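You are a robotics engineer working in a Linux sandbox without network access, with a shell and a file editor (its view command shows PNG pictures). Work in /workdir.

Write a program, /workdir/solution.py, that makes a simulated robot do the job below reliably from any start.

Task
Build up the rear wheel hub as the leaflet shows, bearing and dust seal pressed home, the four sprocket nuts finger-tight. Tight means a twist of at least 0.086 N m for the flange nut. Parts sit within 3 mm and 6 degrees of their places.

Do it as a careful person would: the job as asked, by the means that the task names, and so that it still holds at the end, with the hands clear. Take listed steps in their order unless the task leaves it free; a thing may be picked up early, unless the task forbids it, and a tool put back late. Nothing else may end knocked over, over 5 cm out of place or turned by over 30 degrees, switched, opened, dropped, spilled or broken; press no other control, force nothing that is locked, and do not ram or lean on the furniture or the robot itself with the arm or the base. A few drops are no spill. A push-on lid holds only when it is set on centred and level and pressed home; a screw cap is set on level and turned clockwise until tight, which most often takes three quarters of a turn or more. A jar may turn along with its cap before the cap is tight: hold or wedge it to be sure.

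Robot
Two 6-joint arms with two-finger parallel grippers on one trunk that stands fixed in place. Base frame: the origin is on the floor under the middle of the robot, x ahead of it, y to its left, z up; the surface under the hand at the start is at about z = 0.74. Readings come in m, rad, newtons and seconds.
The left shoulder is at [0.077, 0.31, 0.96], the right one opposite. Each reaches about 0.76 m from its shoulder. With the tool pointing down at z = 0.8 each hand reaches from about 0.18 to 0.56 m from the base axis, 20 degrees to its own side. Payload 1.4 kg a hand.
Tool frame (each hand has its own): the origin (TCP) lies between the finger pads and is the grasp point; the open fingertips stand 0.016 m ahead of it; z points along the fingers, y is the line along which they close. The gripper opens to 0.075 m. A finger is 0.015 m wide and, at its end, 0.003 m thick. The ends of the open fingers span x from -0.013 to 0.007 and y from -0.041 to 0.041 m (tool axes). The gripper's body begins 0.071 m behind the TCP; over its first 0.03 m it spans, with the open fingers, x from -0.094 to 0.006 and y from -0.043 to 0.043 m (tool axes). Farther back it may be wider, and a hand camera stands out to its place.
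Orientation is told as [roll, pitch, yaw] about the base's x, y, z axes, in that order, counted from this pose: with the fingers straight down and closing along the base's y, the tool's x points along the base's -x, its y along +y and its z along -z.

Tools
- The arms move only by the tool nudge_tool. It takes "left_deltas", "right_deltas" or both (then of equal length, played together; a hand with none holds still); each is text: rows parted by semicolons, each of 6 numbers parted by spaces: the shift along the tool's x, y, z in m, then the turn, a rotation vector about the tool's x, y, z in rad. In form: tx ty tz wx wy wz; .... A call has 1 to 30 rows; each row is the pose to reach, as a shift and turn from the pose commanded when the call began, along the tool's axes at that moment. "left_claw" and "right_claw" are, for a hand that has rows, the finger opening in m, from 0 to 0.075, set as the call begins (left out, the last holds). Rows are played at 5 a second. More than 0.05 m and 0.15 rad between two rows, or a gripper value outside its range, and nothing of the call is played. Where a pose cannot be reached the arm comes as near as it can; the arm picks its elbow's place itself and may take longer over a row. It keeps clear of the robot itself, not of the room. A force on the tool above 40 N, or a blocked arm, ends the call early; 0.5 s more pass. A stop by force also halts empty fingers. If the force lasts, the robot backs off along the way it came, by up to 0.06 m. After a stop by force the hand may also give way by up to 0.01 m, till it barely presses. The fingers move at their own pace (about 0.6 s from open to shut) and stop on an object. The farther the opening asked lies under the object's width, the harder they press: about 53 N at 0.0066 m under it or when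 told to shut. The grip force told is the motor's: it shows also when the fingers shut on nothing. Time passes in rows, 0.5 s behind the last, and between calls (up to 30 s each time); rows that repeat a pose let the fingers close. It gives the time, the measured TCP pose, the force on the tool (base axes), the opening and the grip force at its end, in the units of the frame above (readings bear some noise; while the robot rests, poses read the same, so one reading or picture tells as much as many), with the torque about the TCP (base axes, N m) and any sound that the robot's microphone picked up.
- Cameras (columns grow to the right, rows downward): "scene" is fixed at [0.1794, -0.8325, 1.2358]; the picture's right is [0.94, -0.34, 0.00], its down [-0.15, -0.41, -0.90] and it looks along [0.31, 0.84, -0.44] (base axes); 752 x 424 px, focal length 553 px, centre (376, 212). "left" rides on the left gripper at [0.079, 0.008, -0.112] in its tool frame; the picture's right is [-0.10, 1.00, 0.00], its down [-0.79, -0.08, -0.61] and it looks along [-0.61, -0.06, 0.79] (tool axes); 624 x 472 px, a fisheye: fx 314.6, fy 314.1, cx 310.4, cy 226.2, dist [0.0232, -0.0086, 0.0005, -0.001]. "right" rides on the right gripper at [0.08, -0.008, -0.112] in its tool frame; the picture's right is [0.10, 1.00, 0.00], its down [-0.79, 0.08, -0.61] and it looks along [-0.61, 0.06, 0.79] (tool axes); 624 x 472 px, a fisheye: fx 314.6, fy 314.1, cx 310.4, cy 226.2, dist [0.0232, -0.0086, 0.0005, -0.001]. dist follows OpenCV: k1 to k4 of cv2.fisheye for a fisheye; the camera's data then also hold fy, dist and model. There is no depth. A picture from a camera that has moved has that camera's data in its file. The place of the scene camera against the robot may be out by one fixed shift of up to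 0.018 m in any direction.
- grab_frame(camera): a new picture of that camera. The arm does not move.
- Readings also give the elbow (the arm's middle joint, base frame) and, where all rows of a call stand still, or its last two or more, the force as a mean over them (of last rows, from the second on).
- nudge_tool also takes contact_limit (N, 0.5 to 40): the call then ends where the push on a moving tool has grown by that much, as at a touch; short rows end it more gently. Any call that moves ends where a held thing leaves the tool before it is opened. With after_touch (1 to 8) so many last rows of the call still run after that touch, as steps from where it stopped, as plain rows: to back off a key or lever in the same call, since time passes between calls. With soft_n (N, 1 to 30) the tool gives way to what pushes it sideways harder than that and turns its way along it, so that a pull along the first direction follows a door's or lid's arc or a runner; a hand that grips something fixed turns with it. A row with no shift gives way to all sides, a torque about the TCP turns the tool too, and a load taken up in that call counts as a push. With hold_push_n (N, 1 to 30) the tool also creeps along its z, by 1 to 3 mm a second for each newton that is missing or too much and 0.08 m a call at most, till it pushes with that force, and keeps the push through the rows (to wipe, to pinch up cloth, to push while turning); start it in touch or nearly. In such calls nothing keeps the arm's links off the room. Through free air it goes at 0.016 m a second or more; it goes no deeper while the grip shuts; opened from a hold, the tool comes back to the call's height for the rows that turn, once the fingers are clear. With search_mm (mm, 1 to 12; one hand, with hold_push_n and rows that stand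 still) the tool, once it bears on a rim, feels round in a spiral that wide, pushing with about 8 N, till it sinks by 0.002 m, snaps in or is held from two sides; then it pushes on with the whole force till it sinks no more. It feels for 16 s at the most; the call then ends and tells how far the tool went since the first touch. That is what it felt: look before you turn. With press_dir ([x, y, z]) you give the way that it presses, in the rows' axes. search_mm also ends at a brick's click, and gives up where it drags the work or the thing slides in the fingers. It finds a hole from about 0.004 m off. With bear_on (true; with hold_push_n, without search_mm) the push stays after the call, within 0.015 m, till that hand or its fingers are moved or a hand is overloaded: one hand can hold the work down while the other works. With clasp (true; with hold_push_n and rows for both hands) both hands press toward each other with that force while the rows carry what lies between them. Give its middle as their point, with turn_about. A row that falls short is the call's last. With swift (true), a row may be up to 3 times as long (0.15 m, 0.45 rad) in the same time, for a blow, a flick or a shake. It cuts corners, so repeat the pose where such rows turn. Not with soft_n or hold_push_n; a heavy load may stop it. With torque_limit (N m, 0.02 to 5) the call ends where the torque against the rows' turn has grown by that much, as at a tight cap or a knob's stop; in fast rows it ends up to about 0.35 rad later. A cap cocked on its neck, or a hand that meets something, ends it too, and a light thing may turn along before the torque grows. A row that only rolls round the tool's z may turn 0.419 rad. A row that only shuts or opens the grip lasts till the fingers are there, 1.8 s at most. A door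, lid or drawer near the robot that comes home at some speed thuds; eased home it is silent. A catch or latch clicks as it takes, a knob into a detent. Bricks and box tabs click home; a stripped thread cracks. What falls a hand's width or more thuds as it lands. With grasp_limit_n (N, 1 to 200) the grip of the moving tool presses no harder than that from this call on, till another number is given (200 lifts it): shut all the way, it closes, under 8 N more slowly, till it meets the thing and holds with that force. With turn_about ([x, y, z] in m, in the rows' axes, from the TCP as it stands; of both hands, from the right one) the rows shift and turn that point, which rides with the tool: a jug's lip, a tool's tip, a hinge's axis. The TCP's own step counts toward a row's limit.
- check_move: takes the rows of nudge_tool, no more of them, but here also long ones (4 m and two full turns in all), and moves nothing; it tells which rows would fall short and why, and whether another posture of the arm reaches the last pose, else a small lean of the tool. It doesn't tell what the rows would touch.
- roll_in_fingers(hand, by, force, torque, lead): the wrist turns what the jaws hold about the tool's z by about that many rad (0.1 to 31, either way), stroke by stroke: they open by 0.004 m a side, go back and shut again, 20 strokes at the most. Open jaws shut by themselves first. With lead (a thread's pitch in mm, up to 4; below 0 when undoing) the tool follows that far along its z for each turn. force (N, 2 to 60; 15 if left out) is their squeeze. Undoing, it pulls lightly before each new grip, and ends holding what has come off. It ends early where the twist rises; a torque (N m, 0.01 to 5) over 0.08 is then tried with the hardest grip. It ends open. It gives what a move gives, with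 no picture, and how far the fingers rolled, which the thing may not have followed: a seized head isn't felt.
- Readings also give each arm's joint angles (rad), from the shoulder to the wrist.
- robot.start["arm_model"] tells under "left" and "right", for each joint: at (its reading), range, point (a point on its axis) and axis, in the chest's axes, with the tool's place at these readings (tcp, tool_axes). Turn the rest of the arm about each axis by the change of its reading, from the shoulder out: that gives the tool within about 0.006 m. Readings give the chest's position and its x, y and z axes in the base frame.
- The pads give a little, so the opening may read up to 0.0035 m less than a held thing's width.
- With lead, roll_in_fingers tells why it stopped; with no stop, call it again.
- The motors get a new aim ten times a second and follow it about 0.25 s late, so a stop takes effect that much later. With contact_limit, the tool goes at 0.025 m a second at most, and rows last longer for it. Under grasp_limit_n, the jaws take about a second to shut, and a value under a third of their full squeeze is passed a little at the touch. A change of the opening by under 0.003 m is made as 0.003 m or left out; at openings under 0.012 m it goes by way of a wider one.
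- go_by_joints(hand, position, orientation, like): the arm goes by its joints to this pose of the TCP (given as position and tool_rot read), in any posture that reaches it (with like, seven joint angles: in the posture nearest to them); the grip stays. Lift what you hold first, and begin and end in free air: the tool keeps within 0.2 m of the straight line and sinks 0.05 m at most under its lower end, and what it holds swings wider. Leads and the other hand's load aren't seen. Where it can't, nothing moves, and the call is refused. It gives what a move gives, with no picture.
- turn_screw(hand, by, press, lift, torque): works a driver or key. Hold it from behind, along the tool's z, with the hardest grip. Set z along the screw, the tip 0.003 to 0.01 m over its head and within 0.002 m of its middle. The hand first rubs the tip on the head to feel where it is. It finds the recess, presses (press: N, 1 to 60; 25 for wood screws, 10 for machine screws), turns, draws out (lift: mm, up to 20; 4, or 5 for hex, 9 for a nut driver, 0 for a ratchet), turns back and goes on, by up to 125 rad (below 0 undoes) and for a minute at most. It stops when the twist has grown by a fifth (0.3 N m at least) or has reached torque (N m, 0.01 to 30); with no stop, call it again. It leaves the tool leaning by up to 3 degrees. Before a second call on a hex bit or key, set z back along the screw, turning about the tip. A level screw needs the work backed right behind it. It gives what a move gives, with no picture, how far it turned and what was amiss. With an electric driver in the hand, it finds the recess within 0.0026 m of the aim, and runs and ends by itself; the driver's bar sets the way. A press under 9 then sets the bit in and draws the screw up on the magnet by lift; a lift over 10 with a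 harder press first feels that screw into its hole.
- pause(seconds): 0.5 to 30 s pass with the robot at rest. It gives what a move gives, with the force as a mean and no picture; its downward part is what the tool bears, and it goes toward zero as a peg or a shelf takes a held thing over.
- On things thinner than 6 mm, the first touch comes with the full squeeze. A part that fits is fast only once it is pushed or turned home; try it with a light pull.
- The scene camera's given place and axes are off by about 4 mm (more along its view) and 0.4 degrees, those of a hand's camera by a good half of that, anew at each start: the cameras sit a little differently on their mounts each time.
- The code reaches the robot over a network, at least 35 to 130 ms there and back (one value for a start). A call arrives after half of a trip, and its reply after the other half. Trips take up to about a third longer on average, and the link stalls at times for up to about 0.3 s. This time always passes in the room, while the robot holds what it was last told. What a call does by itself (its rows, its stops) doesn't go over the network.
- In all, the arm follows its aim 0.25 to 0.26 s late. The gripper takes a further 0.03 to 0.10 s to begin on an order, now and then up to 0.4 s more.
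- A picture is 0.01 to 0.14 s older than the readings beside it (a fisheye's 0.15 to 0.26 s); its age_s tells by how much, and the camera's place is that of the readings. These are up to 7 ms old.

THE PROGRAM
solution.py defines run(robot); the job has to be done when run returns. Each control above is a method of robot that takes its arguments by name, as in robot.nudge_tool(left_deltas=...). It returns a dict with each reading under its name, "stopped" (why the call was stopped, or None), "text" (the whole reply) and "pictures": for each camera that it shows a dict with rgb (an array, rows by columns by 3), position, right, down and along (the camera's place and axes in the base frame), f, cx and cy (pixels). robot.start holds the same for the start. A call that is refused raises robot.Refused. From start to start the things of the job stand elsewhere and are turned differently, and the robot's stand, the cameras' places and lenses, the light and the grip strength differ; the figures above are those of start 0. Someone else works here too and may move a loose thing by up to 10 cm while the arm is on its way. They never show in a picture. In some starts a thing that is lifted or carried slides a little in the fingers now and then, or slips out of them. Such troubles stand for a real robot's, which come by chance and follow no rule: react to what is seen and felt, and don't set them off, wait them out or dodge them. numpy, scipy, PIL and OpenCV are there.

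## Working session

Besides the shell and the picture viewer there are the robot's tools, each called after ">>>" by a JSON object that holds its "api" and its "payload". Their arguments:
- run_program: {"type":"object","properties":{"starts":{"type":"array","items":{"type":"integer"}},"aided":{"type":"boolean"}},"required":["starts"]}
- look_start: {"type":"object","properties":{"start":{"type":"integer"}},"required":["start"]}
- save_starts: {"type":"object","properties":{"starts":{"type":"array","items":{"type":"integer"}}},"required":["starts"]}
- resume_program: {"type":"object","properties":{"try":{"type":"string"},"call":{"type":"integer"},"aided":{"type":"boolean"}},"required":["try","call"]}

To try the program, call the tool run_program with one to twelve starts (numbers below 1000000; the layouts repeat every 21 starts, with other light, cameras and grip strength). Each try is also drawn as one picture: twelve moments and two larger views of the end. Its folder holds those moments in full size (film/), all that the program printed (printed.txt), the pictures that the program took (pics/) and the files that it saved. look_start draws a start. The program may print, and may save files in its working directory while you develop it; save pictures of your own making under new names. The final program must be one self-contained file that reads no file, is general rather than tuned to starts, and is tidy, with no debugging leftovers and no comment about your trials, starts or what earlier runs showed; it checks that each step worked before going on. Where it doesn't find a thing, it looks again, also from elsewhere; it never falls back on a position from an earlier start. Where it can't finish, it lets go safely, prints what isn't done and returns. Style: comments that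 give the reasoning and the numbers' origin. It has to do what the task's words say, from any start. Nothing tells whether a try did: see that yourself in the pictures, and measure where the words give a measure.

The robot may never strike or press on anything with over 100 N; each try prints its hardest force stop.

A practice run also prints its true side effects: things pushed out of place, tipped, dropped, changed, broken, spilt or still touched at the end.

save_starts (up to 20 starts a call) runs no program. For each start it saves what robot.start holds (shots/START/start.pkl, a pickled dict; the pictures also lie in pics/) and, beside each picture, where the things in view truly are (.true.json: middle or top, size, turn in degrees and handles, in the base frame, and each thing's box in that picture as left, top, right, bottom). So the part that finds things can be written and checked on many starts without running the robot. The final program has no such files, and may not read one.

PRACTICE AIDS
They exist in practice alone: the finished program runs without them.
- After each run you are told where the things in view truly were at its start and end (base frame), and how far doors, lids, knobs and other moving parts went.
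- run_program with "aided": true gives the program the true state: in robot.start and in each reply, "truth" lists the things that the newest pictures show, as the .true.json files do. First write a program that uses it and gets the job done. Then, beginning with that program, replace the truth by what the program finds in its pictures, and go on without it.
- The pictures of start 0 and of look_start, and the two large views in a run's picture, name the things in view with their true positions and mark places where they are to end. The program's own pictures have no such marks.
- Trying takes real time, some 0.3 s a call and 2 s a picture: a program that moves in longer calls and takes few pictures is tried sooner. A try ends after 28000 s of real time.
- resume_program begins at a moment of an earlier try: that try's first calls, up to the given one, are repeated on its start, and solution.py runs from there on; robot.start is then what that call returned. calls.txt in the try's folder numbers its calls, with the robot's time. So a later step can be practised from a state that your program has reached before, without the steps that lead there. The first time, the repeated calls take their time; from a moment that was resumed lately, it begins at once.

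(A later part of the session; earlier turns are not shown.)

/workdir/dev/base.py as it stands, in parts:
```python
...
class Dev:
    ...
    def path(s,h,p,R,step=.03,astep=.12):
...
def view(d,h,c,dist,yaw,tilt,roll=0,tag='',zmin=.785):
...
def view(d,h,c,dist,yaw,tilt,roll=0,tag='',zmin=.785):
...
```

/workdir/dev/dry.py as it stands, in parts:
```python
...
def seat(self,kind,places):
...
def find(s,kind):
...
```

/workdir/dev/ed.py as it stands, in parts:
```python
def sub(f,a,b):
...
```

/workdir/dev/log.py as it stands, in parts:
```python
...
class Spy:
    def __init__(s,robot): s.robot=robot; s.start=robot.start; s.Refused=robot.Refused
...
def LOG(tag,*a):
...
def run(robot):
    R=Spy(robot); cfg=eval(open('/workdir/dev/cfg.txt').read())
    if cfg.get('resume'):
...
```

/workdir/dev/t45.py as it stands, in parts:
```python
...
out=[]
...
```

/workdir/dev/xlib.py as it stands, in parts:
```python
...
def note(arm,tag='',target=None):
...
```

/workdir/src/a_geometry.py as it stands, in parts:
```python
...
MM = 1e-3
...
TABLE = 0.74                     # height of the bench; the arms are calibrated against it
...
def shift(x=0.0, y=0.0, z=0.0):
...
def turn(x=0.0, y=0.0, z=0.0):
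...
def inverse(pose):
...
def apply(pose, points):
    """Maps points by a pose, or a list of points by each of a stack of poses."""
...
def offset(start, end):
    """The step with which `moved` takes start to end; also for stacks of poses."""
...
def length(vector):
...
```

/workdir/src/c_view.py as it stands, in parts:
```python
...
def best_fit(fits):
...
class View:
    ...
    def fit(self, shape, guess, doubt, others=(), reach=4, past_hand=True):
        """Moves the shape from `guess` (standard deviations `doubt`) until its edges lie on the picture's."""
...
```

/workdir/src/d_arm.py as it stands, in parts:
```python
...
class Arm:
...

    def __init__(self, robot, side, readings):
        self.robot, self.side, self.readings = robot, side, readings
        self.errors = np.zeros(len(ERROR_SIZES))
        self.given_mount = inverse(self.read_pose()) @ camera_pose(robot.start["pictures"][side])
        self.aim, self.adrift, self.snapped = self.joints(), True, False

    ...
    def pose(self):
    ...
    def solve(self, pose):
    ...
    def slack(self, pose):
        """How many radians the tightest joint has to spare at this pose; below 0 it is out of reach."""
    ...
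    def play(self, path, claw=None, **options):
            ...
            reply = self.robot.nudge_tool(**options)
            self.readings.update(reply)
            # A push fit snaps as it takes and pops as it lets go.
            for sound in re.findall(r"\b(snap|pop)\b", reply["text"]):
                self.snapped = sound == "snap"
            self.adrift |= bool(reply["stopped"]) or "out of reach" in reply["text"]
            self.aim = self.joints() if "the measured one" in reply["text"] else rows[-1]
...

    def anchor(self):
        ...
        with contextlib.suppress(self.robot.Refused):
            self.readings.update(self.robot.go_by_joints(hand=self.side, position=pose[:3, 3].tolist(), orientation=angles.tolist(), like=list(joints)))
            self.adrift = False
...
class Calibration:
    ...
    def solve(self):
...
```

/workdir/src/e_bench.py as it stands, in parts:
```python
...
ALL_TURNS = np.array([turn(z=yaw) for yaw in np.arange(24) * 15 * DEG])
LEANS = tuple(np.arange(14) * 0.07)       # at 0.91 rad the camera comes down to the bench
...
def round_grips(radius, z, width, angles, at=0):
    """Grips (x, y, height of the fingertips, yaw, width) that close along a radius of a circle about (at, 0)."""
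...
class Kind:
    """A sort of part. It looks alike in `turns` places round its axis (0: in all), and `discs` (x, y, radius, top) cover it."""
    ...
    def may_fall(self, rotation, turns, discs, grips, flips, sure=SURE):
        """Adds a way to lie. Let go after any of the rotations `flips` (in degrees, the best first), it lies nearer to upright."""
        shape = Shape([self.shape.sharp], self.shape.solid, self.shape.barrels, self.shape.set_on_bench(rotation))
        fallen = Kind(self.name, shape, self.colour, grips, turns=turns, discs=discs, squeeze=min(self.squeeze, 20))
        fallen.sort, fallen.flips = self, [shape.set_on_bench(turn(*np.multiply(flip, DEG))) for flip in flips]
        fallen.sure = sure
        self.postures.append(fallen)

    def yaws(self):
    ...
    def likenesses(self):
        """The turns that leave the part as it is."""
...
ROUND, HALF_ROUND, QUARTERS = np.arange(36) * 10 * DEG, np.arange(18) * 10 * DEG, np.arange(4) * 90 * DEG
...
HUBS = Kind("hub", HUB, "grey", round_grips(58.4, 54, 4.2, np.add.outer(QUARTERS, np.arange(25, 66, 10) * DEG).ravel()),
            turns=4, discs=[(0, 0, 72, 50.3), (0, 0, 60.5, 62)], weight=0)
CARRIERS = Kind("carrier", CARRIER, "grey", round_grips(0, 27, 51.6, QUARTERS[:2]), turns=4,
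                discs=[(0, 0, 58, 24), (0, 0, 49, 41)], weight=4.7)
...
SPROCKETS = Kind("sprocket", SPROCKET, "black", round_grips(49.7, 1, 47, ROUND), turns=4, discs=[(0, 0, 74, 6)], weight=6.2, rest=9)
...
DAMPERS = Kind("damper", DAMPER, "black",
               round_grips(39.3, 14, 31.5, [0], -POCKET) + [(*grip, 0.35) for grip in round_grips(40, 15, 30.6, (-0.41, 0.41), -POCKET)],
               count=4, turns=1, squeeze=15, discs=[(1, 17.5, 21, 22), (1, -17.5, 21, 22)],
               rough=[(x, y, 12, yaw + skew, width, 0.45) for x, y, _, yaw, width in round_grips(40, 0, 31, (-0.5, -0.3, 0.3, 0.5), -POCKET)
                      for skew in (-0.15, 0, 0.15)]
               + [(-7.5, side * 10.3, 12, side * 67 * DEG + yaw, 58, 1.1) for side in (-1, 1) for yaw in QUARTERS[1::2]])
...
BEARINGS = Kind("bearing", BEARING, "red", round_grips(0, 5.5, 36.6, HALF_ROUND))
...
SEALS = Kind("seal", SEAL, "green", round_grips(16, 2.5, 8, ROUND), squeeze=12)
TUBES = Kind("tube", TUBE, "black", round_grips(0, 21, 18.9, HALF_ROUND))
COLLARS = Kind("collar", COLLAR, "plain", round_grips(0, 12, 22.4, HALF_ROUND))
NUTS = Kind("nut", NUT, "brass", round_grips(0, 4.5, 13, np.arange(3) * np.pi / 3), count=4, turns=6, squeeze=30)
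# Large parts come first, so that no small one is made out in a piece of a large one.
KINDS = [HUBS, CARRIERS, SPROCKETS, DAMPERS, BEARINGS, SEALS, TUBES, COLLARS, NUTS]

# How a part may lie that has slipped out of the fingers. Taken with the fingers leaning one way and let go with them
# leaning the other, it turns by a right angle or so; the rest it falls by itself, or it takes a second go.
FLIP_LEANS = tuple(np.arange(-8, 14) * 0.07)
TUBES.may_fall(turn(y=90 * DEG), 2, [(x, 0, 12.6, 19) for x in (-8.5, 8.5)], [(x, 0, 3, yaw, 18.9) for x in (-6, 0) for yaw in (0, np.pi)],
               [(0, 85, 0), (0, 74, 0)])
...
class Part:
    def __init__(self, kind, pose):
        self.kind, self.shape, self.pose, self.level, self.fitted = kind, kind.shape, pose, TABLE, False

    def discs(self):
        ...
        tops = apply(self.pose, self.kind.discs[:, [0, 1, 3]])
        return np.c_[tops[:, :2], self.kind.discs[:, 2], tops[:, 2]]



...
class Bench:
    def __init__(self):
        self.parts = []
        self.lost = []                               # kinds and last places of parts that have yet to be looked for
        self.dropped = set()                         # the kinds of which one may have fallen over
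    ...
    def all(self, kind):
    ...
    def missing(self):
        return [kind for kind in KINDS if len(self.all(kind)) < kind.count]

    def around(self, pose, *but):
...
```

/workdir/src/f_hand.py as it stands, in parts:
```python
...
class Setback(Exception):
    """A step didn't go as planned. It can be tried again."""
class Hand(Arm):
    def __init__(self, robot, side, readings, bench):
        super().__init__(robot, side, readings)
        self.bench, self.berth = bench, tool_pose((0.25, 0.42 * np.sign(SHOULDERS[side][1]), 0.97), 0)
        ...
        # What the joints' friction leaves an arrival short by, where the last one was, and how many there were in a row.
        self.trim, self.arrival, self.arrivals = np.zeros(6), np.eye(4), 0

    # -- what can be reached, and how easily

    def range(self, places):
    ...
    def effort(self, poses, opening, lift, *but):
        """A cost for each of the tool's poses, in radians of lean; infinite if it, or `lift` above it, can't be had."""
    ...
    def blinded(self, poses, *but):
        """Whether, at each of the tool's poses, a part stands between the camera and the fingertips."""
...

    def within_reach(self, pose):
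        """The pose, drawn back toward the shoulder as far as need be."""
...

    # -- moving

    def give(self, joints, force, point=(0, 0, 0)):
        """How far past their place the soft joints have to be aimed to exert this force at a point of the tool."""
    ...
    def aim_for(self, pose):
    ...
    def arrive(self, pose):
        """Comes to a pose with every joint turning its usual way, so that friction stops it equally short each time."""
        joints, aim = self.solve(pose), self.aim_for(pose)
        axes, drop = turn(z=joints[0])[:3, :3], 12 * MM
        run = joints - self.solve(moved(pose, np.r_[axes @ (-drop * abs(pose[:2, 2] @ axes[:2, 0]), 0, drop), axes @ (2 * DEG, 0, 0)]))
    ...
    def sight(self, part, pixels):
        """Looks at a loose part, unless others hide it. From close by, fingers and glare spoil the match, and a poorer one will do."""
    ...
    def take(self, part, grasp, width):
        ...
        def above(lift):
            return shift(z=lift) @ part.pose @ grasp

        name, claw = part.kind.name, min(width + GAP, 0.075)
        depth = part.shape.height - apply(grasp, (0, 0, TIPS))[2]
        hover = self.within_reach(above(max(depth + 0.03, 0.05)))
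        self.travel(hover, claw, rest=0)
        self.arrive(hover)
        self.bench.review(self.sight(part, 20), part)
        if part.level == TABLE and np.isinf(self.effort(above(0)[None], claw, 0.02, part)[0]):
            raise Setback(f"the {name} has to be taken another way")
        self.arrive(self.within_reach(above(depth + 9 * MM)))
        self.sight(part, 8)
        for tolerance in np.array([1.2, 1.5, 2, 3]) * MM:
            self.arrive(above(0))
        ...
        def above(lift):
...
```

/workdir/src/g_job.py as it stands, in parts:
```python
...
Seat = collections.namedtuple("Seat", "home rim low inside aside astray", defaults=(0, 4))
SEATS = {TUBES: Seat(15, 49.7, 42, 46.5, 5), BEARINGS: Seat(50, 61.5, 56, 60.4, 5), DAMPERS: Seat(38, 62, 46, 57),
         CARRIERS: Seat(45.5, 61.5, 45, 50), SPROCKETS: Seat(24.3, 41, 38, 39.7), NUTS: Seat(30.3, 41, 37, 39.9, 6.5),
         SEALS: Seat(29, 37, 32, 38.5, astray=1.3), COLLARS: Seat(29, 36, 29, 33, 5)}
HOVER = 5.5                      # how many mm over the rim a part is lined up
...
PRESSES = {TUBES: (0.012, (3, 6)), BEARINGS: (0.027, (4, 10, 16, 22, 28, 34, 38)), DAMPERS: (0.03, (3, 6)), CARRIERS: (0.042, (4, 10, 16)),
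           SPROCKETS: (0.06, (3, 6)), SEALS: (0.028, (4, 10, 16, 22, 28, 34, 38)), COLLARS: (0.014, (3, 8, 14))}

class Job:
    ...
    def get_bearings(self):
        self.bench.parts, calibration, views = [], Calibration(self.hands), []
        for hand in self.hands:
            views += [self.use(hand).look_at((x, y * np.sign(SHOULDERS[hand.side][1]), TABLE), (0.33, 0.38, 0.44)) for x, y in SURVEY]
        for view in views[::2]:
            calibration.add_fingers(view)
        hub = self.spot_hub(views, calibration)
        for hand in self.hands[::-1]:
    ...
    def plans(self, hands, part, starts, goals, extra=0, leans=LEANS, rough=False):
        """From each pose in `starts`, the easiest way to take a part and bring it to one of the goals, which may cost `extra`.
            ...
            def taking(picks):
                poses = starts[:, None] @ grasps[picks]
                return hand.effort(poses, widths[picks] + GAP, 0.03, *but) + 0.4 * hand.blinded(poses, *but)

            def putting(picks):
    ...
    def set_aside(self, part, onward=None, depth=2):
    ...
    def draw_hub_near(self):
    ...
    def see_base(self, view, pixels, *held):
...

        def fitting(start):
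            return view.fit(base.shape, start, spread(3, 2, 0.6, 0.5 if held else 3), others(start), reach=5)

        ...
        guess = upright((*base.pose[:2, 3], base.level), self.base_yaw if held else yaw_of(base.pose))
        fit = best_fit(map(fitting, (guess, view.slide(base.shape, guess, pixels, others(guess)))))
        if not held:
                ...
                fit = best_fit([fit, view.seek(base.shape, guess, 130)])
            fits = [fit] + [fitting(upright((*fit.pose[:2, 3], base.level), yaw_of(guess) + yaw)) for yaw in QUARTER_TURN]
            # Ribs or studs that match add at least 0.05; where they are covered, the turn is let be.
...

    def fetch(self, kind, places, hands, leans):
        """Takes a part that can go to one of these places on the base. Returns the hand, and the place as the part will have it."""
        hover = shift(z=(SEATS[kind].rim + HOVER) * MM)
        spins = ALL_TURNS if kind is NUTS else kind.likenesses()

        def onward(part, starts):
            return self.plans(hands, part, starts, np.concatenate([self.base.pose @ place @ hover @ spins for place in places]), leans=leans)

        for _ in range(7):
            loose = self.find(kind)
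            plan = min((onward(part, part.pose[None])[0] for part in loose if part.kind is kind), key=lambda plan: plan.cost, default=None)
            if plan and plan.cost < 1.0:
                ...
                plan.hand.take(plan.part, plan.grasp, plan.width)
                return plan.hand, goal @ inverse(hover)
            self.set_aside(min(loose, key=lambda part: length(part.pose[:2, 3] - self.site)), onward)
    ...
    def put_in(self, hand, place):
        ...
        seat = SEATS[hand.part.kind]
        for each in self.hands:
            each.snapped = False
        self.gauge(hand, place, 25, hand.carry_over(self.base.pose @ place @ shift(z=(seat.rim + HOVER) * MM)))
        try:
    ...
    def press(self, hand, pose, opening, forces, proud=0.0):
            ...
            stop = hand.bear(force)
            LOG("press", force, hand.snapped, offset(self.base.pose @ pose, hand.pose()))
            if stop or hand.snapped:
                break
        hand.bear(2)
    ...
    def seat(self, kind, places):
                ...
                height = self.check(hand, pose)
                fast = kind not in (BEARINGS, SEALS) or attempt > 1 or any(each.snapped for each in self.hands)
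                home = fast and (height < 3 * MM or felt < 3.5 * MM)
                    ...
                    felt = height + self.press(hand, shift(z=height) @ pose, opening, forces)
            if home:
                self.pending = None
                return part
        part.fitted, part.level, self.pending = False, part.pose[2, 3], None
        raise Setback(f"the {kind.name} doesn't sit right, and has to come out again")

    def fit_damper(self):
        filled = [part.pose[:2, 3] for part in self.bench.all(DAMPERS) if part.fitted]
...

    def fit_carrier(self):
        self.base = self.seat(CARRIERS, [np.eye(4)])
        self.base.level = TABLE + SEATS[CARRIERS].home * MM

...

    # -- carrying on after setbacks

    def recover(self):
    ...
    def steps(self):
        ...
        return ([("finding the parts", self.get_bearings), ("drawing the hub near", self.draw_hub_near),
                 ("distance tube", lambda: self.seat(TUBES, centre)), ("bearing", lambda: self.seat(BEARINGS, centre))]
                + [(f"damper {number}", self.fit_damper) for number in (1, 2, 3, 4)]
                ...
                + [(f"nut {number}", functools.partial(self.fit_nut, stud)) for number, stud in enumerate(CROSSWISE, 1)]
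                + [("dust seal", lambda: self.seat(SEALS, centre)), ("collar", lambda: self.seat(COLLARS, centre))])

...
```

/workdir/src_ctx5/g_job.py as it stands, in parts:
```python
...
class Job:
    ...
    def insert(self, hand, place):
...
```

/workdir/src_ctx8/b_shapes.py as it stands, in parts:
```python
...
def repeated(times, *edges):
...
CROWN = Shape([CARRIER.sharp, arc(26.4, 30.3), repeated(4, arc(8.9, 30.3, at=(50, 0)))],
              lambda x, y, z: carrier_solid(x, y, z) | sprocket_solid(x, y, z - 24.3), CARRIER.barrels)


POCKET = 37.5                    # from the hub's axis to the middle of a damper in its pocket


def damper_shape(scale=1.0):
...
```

>>> {"api": "resume_program", "payload": {"try": "045_start52", "call": 884, "aided": true}}

```text
start 52: the program ran to its end; ended at 2030 s after 58 calls; force stops 0; side effects: rh seal is still touched; picture: runs/047_start52/film.png
truly, at the start (base frame, m): rear wheel hub middle [0.542, -0.06, 0.771], turned 41.0 degrees; black distance tube middle [0.428, 0.109, 0.757], turned 77.0 degrees; rubber damper middle [0.546, 0.214, 0.751], turned 106.0 degrees; rubber damper middle [0.36, 0.316, 0.751], turned -164.0 degrees; rubber damper middle [0.497, 0.113, 0.751], turned 130.0 degrees; rubber damper middle [0.653, 0.266, 0.751], turned -169.0 degrees; sprocket carrier middle [0.399, -0.262, 0.761], turned 166.0 degrees; chain sprocket middle [0.598, -0.271, 0.752], turned -70.0 degrees; silver axle collar middle [0.375, 0.135, 0.751], turned 44.0 degrees; wheel bearing middle [0.367, -0.127, 0.746], turned -58.0 degrees; green dust seal middle [0.517, 0.334, 0.744], turned -63.0 degrees; flange nut middle [0.447, -0.473, 0.746], turned 53.0 degrees; flange nut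 middle [0.494, -0.415, 0.746], turned 69.0 degrees; flange nut middle [0.364, 0.005, 0.746], turned -97.0 degrees; flange nut middle [0.569, -0.47, 0.746], turned -3.0 degrees
truly, at the end (base frame, m): rear wheel hub middle [0.38, -0.09, 0.771], turned 39.0 degrees; rubber damper middle [0.384, -0.053, 0.789], turned 84.0 degrees; rubber damper middle [0.343, -0.086, 0.789], turned 173.0 degrees; rubber damper middle [0.418, -0.095, 0.789], turned -7.0 degrees; rubber damper middle [0.375, -0.128, 0.789], turned -97.0 degrees; sprocket carrier middle [0.415, -0.283, 0.77], turned 179.0 degrees; chain sprocket middle [0.414, -0.283, 0.778], turned -1.0 degrees; silver axle collar middle [0.375, 0.135, 0.751], turned 44.0 degrees; wheel bearing middle [0.38, -0.09, 0.796], turned -66.0 degrees; green dust seal middle [0.415, -0.283, 0.784], turned -41.0 degrees; flange nut middle [0.383, -0.251, 0.788], turned 115.0 degrees; flange nut middle [0.446, -0.316, 0.786], turned 130.0 degrees; flange nut middle [0.383, -0.315, 0.788], turned -173.0 degrees; flange nut middle [0.447, -0.252, 0.786], turned 78.0 degrees; rear hub leaflet middle [0.789, -0.075, 0.873], turned -90.0 degrees
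taken 0.0515
carrier off
[('rear wheel hub', [0.74, 0.802], 39.0), ('wheel bearing', [0.79, 0.802], -66.0), ('green dust seal', [0.77, 
bearing snapped again: True
[('rear wheel hub', [0.74, 0.802], 39.0), ('wheel bearing', [0.79, 0.802], -66.0), ('green dust seal', [0.77, 
[('sprocket carrier', [0.74, 0.781], 180.0), ('green dust seal', [0.77, 0.778], -40.0)]
opening 0.0103 0.1
3 [-1.1 -0.5 1.3] 0.0105 [('sprocket carrier', [0.74, 0.781], 180.0), ('green dust seal', [0.77, 0.778], -40.0)]
8 [-1.5 -0.6 1.6] 0.0105 [('sprocket carrier', [0.74, 0.781], 180.0), ('green dust seal', [0.77, 0.778], -40.0)]
15 [-2.0 -0.6 1.9] 0.0105 [('sprocket carrier', [0.74, 0.781], 180.0), ('green dust seal', [0.77, 0.778], -40.0)]
25 [-2.8 -0.7 2.7] 0.0105 [('sprocket carrier', [0.74, 0.782], 179.0), ('green dust seal', [0.77, 0.778], -40.0)]
40 [-4.5 -0.8 12.8] 0.0105 [('sprocket carrier', [0.749, 0.792], 179.0), ('green dust seal', [0.78, 0.789], -41.0)]
```

```bash
cd /workdir; cut -c1-260 runs/047_start52/log.txt
```

```text
#895 t1963 miss [-0.1 -0.5 -0.7 -0.3 0.3 -0.4]
#897 t1965 grip w51.5 m 0.64 off [0.4 0.5 0.6 0.3 -0.5 -0.3]
#897 t1965 >> taken 0.0515
#907 t1981 >> carrier off
#910 t1984 >> [('rear wheel hub', [0.74, 0.802], 39.0), ('wheel bearing', [0.79, 0.802], -66.0), ('green dust seal', [0.77, 0.778], -40.0), ('rear hub leaflet', [0.74, 1.005], -90.0)]
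#915 t1992 press 4 False [-0.4 0.6 0.4 0.4 -0.1 -0.1]
#916 t1994 press 10 False [-0.1 0.0 -0.2 0.5 -0.1 -0.2]
#917 t1995   said: heard: snap
#917 t1995 press 16 True [-0.4 0.1 -0.7 0.4 -0.1 -0.2]
#919 t1996 tips 0.7997
#921 t2000 >> bearing snapped again: True
#924 t2003 >> [('rear wheel hub', [0.74, 0.802], 39.0), ('wheel bearing', [0.79, 0.802], -66.0), ('green dust seal', [0.77, 0.778], -40.0), ('rear hub leaflet', [0.74, 1.005], -90.0)]
#924 t2003 CHECKPOINT 20
#927 t2008 >> [('sprocket carrier', [0.74, 0.781], 180.0), ('green dust seal', [0.77, 0.778], -40.0)]
#932 t2021 >> opening 0.0103 0.1
#934 t2023 >> 3 [-1.1 -0.5 1.3] 0.0105 [('sprocket carrier', [0.74, 0.781], 180.0), ('green dust seal', [0.77, 0.778], -40.0)]
#936 t2024 >> 8 [-1.5 -0.6 1.6] 0.0105 [('sprocket carrier', [0.74, 0.781], 180.0), ('green dust seal', [0.77, 0.778], -40.0)]
#938 t2026 >> 15 [-2.0 -0.6 1.9] 0.0105 [('sprocket carrier', [0.74, 0.781], 180.0), ('green dust seal', [0.77, 0.778], -40.0)]
#940 t2028 >> 25 [-2.8 -0.7 2.7] 0.0105 [('sprocket carrier', [0.74, 0.782], 179.0), ('green dust seal', [0.77, 0.778], -40.0)]
#942 t2030 >> 40 [-4.5 -0.8 12.8] 0.0105 [('sprocket carrier', [0.749, 0.792], 179.0), ('green dust seal', [0.78, 0.789], -41.0)]
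```

```bash
cd /workdir
rm -rf src_ctx9; cp -r src src_ctx9; cat dev/ed.py; cat > /tmp/e1.py <<'EOF'
import sys; sys.path.insert(0,'/workdir/dev')
from ed import *
# shapes
sub('b','''CARRIER.barrels)


POCKET =''','''CARRIER.barrels)
# What is left to be seen of it once nuts and seal are on.
UNIT = Shape([arc(25.8, 36.6), arc(20.1, 36.6), arc(5.9, 29.1),
              repeated(4, arc(8.9, 30.3, at=(50, 0)), arc(4.1, 42.3, at=STUDS[0]))], CROWN.solid)

POCKET =''')
# arm: sounds go to a listener
sub('d','''    def __init__(self, robot, side, readings):
        self.robot, self.side, self.readings = robot, side, readings
''','''    def __init__(self, robot, side, readings, hear):
        self.robot, self.side, self.readings, self.hear = robot, side, readings, hear
''')
sub('d','self.aim, self.adrift, self.snapped = self.joints(), True, False','self.aim, self.adrift = self.joints(), True')
sub('d','''    # -- moving

    def play(''','''    def note(self, reply):
        """Takes in a reply's readings, and passes on its sounds."""
        self.readings.update(reply)
        for sound in re.findall(r"\\b(snap|pop)\\b", reply["text"]):
            self.hear(sound)

    # -- moving

    def play(''')
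sub('d','''            self.readings.update(reply)
            # A push fit snaps as it takes and pops as it lets go.
            for sound in re.findall(r"\\b(snap|pop)\\b", reply["text"]):
                self.snapped = sound == "snap"
''','''            self.note(reply)
''')
sub('d','self.readings.update(self.robot.go_by_joints(','self.note(self.robot.go_by_joints(')
# bench
sub('e','''KINDS = [HUBS, CARRIERS, SPROCKETS, DAMPERS, BEARINGS, SEALS, TUBES, COLLARS, NUTS]
''','''KINDS = [HUBS, CARRIERS, SPROCKETS, DAMPERS, BEARINGS, SEALS, TUBES, COLLARS, NUTS]
# The carrier with sprocket, nuts and seal fixed to it is lifted by the 6 mm of its boss that stand out.
UNITS = Kind("carrier", UNIT, "black", round_grips(0, 31.8, 51.6, QUARTERS[:2]), turns=4,
             discs=[(0, 0, 74, 30.3), (0, 0, 54, 42.3)], weight=11.5)
UNITS.leans = LEANS[:2]
''')
sub('e','''        shape = Shape([self.shape.sharp], self.shape.solid, self.shape.barrels, self.shape.set_on_bench(rotation))
        fallen = Kind(self.name, shape, self.colour, grips, turns=turns, discs=discs, squeeze=min(self.squeeze, 20))
''','''        shape = Shape([self.shape.sharp], self.shape.solid, self.shape.barrels, self.shape.set_on_bench(rotation))
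        # Where the proper grips are out of reach, it is brought nearer by any grip across its middle.
        rough = [(0, 0, grips[0][2], yaw, np.ptp(apply(turn(z=-yaw), shape.points)[:, 1]) / MM, 1.0) for yaw in ROUND[::3]]
        fallen = Kind(self.name, shape, self.colour, grips, turns=turns, discs=discs, squeeze=min(self.squeeze, 20),
                      rough=[grip for grip in rough if grip[4] < 60])
''')
sub('e','''        self.kind, self.shape, self.pose, self.level, self.fitted = kind, kind.shape, pose, TABLE, False
''','''        self.kind, self.shape, self.pose, self.level = kind, kind.shape, pose, TABLE
        self.fitted, self.fast = False, False        # whether it is in its place, and whether it holds there
''')
sub('e','''        return np.c_[tops[:, :2], self.kind.discs[:, 2], tops[:, 2]]

''','''        return np.c_[tops[:, :2], self.kind.discs[:, 2], tops[:, 2]]
''')
sub('e','''        self.parts = []
        self.lost''','''        self.kinds, self.parts = KINDS, []
        self.lost''')
sub('e','''        return [kind for kind in KINDS if len(self.all(kind)) < kind.count]
''','''        return [kind for kind in self.kinds if len(self.all(kind)) < kind.count]

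    def hear(self, sound):
        """A push fit snaps as it takes and pops as it lets go. Only the bearing pops; it may snap back by itself."""
        for part in self.all(SEALS) * (sound == "snap") + self.all(BEARINGS):
            if part.fitted and part.fast != (sound == "snap"):
                part.fast = not part.fast
                break

    def unite(self, carrier):
        """Takes the carrier and all that is fixed to it for one loose part."""
        united = CARRIERS, SPROCKETS, NUTS, SEALS
        self.kinds = [UNITS] + [kind for kind in KINDS if kind not in united]
        self.parts = [part for part in self.parts if part is carrier or part.kind not in united]
        carrier.kind, carrier.shape, carrier.fitted = UNITS, UNIT, False
''')
# hand
sub('f','super().__init__(robot, side, readings)','super().__init__(robot, side, readings, bench.hear)')
sub('f','''np.zeros(6), np.eye(4), 0

''','''np.zeros(6), np.eye(4), 0
        self.tried = []                                        # the tool's poses for the grips of this step so far

''')
sub('f','''    def within_reach(self, pose):''','''    def repeats(self, poses):
        """How often a grip has been tried within 0.015 m or 0.3 rad of each of the tool's poses."""
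        return sum(np.linalg.norm((poses - pose) * (0.035, 0.035, 0.035, 1), axis=(-2, -1)) < 0.015 for pose in self.tried)

    def within_reach(self, pose):''')
sub('f','''        joints, aim = self.solve(pose), self.aim_for(pose)
        axes, drop''','''        if self.slack(pose) < -0.15:
            raise Setback("the hand doesn't reach that far")
        joints, aim = self.solve(pose), self.aim_for(pose)
        axes, drop''')
sub('f','''            return shift(z=lift) @ part.pose @ grasp

        name, claw''','''            return shift(z=lift) @ part.pose @ grasp

        def still_possible():
            if part.level == TABLE and np.isinf(self.effort(above(0)[None], claw, 0.02, part)[0]):
                raise Setback(f"the {name} has to be taken another way")

        self.tried.append(above(0))
        name, claw''')
sub('f','''        if part.level == TABLE and np.isinf(self.effort(above(0)[None], claw, 0.02, part)[0]):
            raise Setback(f"the {name} has to be taken another way")
        self.arrive(self.within_reach(above(depth + 9 * MM)))
        self.sight(part, 8)
''','''        still_possible()
        self.arrive(self.within_reach(above(depth + 9 * MM)))
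        self.sight(part, 8)
        still_possible()
''')
# job
sub('g','''CARRIERS: Seat(45.5, 61.5, 45, 50), SPROCKETS''','''CARRIERS: Seat(45.5, 61.5, 45, 50), UNITS: Seat(45.5, 61.5, 45, 50), SPROCKETS''')
sub('g','''           SPROCKETS: (0.06, (3, 6)),''','''           UNITS: (0.042, (4, 10)), SPROCKETS: (0.06, (3, 6)),''')
sub('g','''0.03, *but) + 0.4 * hand.blinded(poses, *but)
''','''0.03, *but) + 0.4 * hand.blinded(poses, *but) + 0.25 * hand.repeats(poses)
''')
sub('g','''        for each in self.hands:
            each.snapped = False
''','')
sub('g','''            LOG("press", force, hand.snapped, offset(self.base.pose @ pose, hand.pose()))
            if stop or hand.snapped:
''','''            LOG("press", force, self.pending[0].fast, offset(self.base.pose @ pose, hand.pose()))
            if stop or self.pending[0].fast:
''')
sub('g','attempt > 1 or any(each.snapped for each in self.hands)','attempt > 1 or part.fast')
sub('g','''            if home:
                self.pending = None
                return part
''','''            if home:
                part.fast, self.pending = True, None
                return part
''')
sub('g','''    def fit_damper(self):''','''    def fit_tube(self):
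        # Someone may have moved the hub again. While it is empty, it can be drawn back.
        if not self.pending and (not self.base.fitted or length(self.base.pose[:2, 3] - self.site) > 0.03):
            self.base.fitted = False
            self.draw_hub_near()
        self.seat(TUBES, [np.eye(4)])

    def fit_damper(self):''')
sub('g','''    def fit_carrier(self):
        self.base = self.seat(CARRIERS, [np.eye(4)])
''','''    def fit_carrier(self, kind=CARRIERS):
        self.base = self.seat(kind, [np.eye(4)])
''')
sub('g','''    # -- carrying on after setbacks
''','''    def secure_bearing(self):
        """A jolt through the carrier can pop the bearing. Then the carrier comes off, for it to be pressed again."""
        (hub,), (bearing,) = self.bench.all(HUBS), self.bench.all(BEARINGS)
        if not bearing.fast and self.base is not hub:
            self.bench.unite(self.base)
            self.base = hub
        if not bearing.fast and not self.pending:
            while (unit := self.find(UNITS)[0]).level > TABLE:
                self.set_aside(unit, self.fitting(UNITS, [np.eye(4)], self.hands, UNITS.leans))
            self.pending = bearing, np.eye(4)
        if self.pending and self.pending[0] is bearing:
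            self.seat(BEARINGS, [np.eye(4)])
        if self.base is hub:
            self.fit_carrier(UNITS)
        if not bearing.fast:
            raise Setback("the bearing has come loose again")

    # -- carrying on after setbacks
''')
sub('g','''    def fetch(self, kind, places, hands, leans):
        """Takes a part that can go to one of these places on the base. Returns the hand, and the place as the part will have it."""
        hover = shift(z=(SEATS[kind].rim + HOVER) * MM)
        spins = ALL_TURNS if kind is NUTS else kind.likenesses()

        def onward(part, starts):
            return self.plans(hands, part, starts, np.concatenate([self.base.pose @ place @ hover @ spins for place in places]), leans=leans)

        for _ in range(7):
''','''    def fitting(self, kind, places, hands, leans):
        """A function that plans how a part of this kind gets from each of some poses to above one of these places."""
        hovering = shift(z=(SEATS[kind].rim + HOVER) * MM) @ (ALL_TURNS if kind is NUTS else kind.likenesses())
        return lambda part, starts: self.plans(hands, part, starts, np.concatenate([self.base.pose @ place @ hovering for place in places]), leans=leans)

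    def fetch(self, kind, places, hands, leans):
        """Takes a part that can go to one of these places on the base. Returns the hand, and the place as the part will have it."""
        onward = self.fitting(kind, places, hands, leans)
        for _ in range(7):
''')
sub('g','return plan.hand, goal @ inverse(hover)','return plan.hand, goal @ shift(z=-(SEATS[kind].rim + HOVER) * MM)')
sub('g','''        def fitting(start):
            return view.fit(base''','''        def fit_from(start):
            return view.fit(base''')
sub('g','best_fit(map(fitting, (guess','best_fit(map(fit_from, (guess')
sub('g','[fit] + [fitting(upright','[fit] + [fit_from(upright')
sub('g','''        for _ in range(7):
            try:
                self.recover()''','''        for hand in self.hands:
            hand.tried = []
        for _ in range(12):
            try:
                self.recover()''')
sub('g','''("distance tube", lambda: self.seat(TUBES, centre)),''','''("distance tube", self.fit_tube),''')
sub('g','''[("dust seal", lambda: self.seat(SEALS, centre)), ("collar"''','''[("dust seal", lambda: self.seat(SEALS, centre)), ("securing the bearing", self.secure_bearing), ("collar"''')
EOF
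python /tmp/e1.py; grep -n "snapped" src/* dev/dry.py dev/log.py dev/off.py dev/t45.py; grep -n "Arm(" dev/off.py dev/t45.py dev/dry.py; cat dev/dry.py
```

```text
def sub(f,a,b):
    import glob
    f=glob.glob('/workdir/src/'+f+'_*.py')[0] if len(f)==1 else f
    s=open(f).read(); assert s.count(a)==1,(f,a[:70],s.count(a)); open(f,'w').write(s.replace(a,b))
def between(f,a,b,new):
    import glob
    f=glob.glob('/workdir/src/'+f+'_*.py')[0] if len(f)==1 else f
    s=open(f).read(); assert s.count(a)==1,(f,a[:70],s.count(a)); i=s.index(a); j=s.index(b,i+1) if b else len(s); open(f,'w').write(s[:i]+new+s[j:])
dev/off.py:10:    return View(dict(rgb=l['rgb'],f=l['focal'][0],fy=l['focal'][1],cx=l['centre'][0],cy=l['centre'][1],dist=l['bend'][:4][::-1]),FakeArm(cam,tool,l['side']),None,l['opening'])
dev/off.py:32:    return {h:Arm(FR,h,dict(FR.start)) for h in SHOULDERS}
# offline dry run of the planner on the true layouts
from off import *
import off
R=pickle.load(open('/workdir/dev/benches.pkl','rb')); KN={k.name:k for k in KINDS}
start=pickle.load(open('/workdir/shots/0/start.pkl','rb'))
class FR:
    class Refused(Exception): pass
FR.start=start
log=[]
def LOG(tag,*a):
    if tag in('ferry','drag','fetch','flip'):
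        p=a[0]; lean=np.arccos(min(1,-p.grasp[2,2])); log.append('%s%s.%s(%.1f,%.1f)'%({'ferry':'>>','drag':'==','fetch':'','flip':'~~'}[tag],p.part.kind.name[:3],p.hand.side[0],lean,p.cost))
    if tag=='site': log.append('site%s c%.1f from%s'%(a[0].round(2),a[1],a[2].round(2)))
off.LOG=LOG
def put(self,path,claw=None,**o):
    self.aim=path[-1]; P=shift(*SHOULDERS[self.side])@forward(self.aim)
    self.readings[self.side+'_position']=P[:3,3]; self.readings[self.side+'_tool_rot']=Rotation.from_matrix(P[:3,:3]@DOWNWARD).as_euler('xyz')
    if claw is not None and not self.part: self.readings[self.side+'_grip_width']=max(claw,0)
    self.rows=getattr(self,'rows',0)+len(path)+3
    c=self.clearance(self.true_pose(np.array(path)),self.opening(),*[p for p in self.bench.parts if p.fitted or p is getattr(self,'tgt',None)]).min()
    if c<0: log.append('HIT%.0f'%(c*1e3))
Arm.play=put; Arm.anchor=lambda s:setattr(s,'adrift',False); Hand.give=lambda s,j,f,point=0:np.zeros(6)
def take(self,part,grasp,width):
    self.tgt=part; depth=part.shape.height-apply(grasp,(0,0,TIPS))[2]
    hover=self.within_reach(shift(z=max(depth+.03,.05))@part.pose@grasp); self.travel(hover,min(width+GAP,.075),rest=0); self.arrive(hover); self.arrive(part.pose@grasp)
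    self.readings[self.side+'_grip_width']=width; self.bench.parts.remove(part); self.part,self.grip,self.width=part,inverse(grasp),width
Hand.take=take; Hand.look=lambda s:None; Hand.see_held=lambda s,*a:None; Hand.sight=lambda s,*a:None
def seat(self,kind,places):
    hand,place=self.fetch(kind,places,self.hands if kind is not NUTS else [self.nearest_hand(self.site)],(self.lean,) if kind is NUTS else kind.leans[:4 if kind is SEALS else 6]); S=SEATS[kind]; g=self.base.pose@place@shift(z=(S.rim+HOVER)*MM); hand.carry_over(g); hand.arrive(g@inverse(hand.grip)); hand.arrive(shift(z=(S.low-S.rim-HOVER)*MM)@g@inverse(hand.grip))
    part=hand.let_go(self.base.pose@place@shift(z=S.home*MM)); part.fitted=True; hand.rise()
    if kind is not NUTS: h,P=self.pressing(place@shift(z=S.home*MM+part.shape.height),PRESSES[kind][0],ALL_TURNS[::12] if kind is DAMPERS else ALL_TURNS); self.visit(h,P,SHUT); (h is not hand or P[2,2]>-.99) and log.append('p%s%.1f'%(h.side[0],np.arccos(-P[2,2])))
    return part
Job.see_base=lambda *a:None
Job.seat=seat
def fit_nut(s,stud):
    hand, at = s.nearest_hand(s.site), (s.base.pose @ stud)[:3, 3]; ahead = heading(at - SHOULDERS[hand.side])
    s.lean = next((lean for lean in LEANS[:3] if hand.slack(tool_pose(at + 0.075 * UP, ahead, lean)) > 0.1), LEANS[3]); s.seat(NUTS,[stud])
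Job.fit_nut=fit_nut
def find(s,kind):
    L=[p for p in s.bench.all(kind) if not p.fitted]
    if not L: raise KeyError(kind.name)
    return L
Job.find=find
Job.look_for_lost=lambda s:None; Bench.lose=lambda s,p:log.append('raked')
ims=[]
for i in (list(map(int,sys.argv[1:])) or range(20)):
    r=R[i]; J=Job(FR); B=J.bench; log.clear(); t0=time.time()
    B.parts=[Part(KN[n],P) for n,P in r['parts']]; J.base=B.all(HUBS)[0]; [B.parts.remove(p) for p in B.all(HUBS)[1:]]; J.rack=[B.all(SPROCKETS)[0].pose[:2,3].copy()]*2 if B.all(SPROCKETS) else None
    if r['margin'] is not None: B.margin,B.leaflet=r['margin'],r['leaflet']
    else:
        c=r['lf'][0]['centre'] if r['lf'] else (.8,0); B.leaflet=c[1]-.21,c[1]+.21,[0,c[0]-.098]; edge=min(.33,min(p.pose[0,3]-p.kind.radius*.5 for p in B.parts))
        B.margin=np.minimum(np.minimum(GRID[...,0]-edge,.55-abs(GRID[...,1])),B.off_leaflet(np.dstack([GRID,np.full(GRID.shape[:2],TABLE)])))
    for name,step in J.steps()[1:]:
        try: step()
        except Setback as e: log.append('!!%s: %s'%(name,e)); break
        except KeyError as e: log.append('(no %s)'%e)
    print(i,'%.0fs'%(time.time()-t0),'rows',sum(getattr(h,'rows',0) for h in J.hands),' '.join(log).replace('0.','.'),flush=True)
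```

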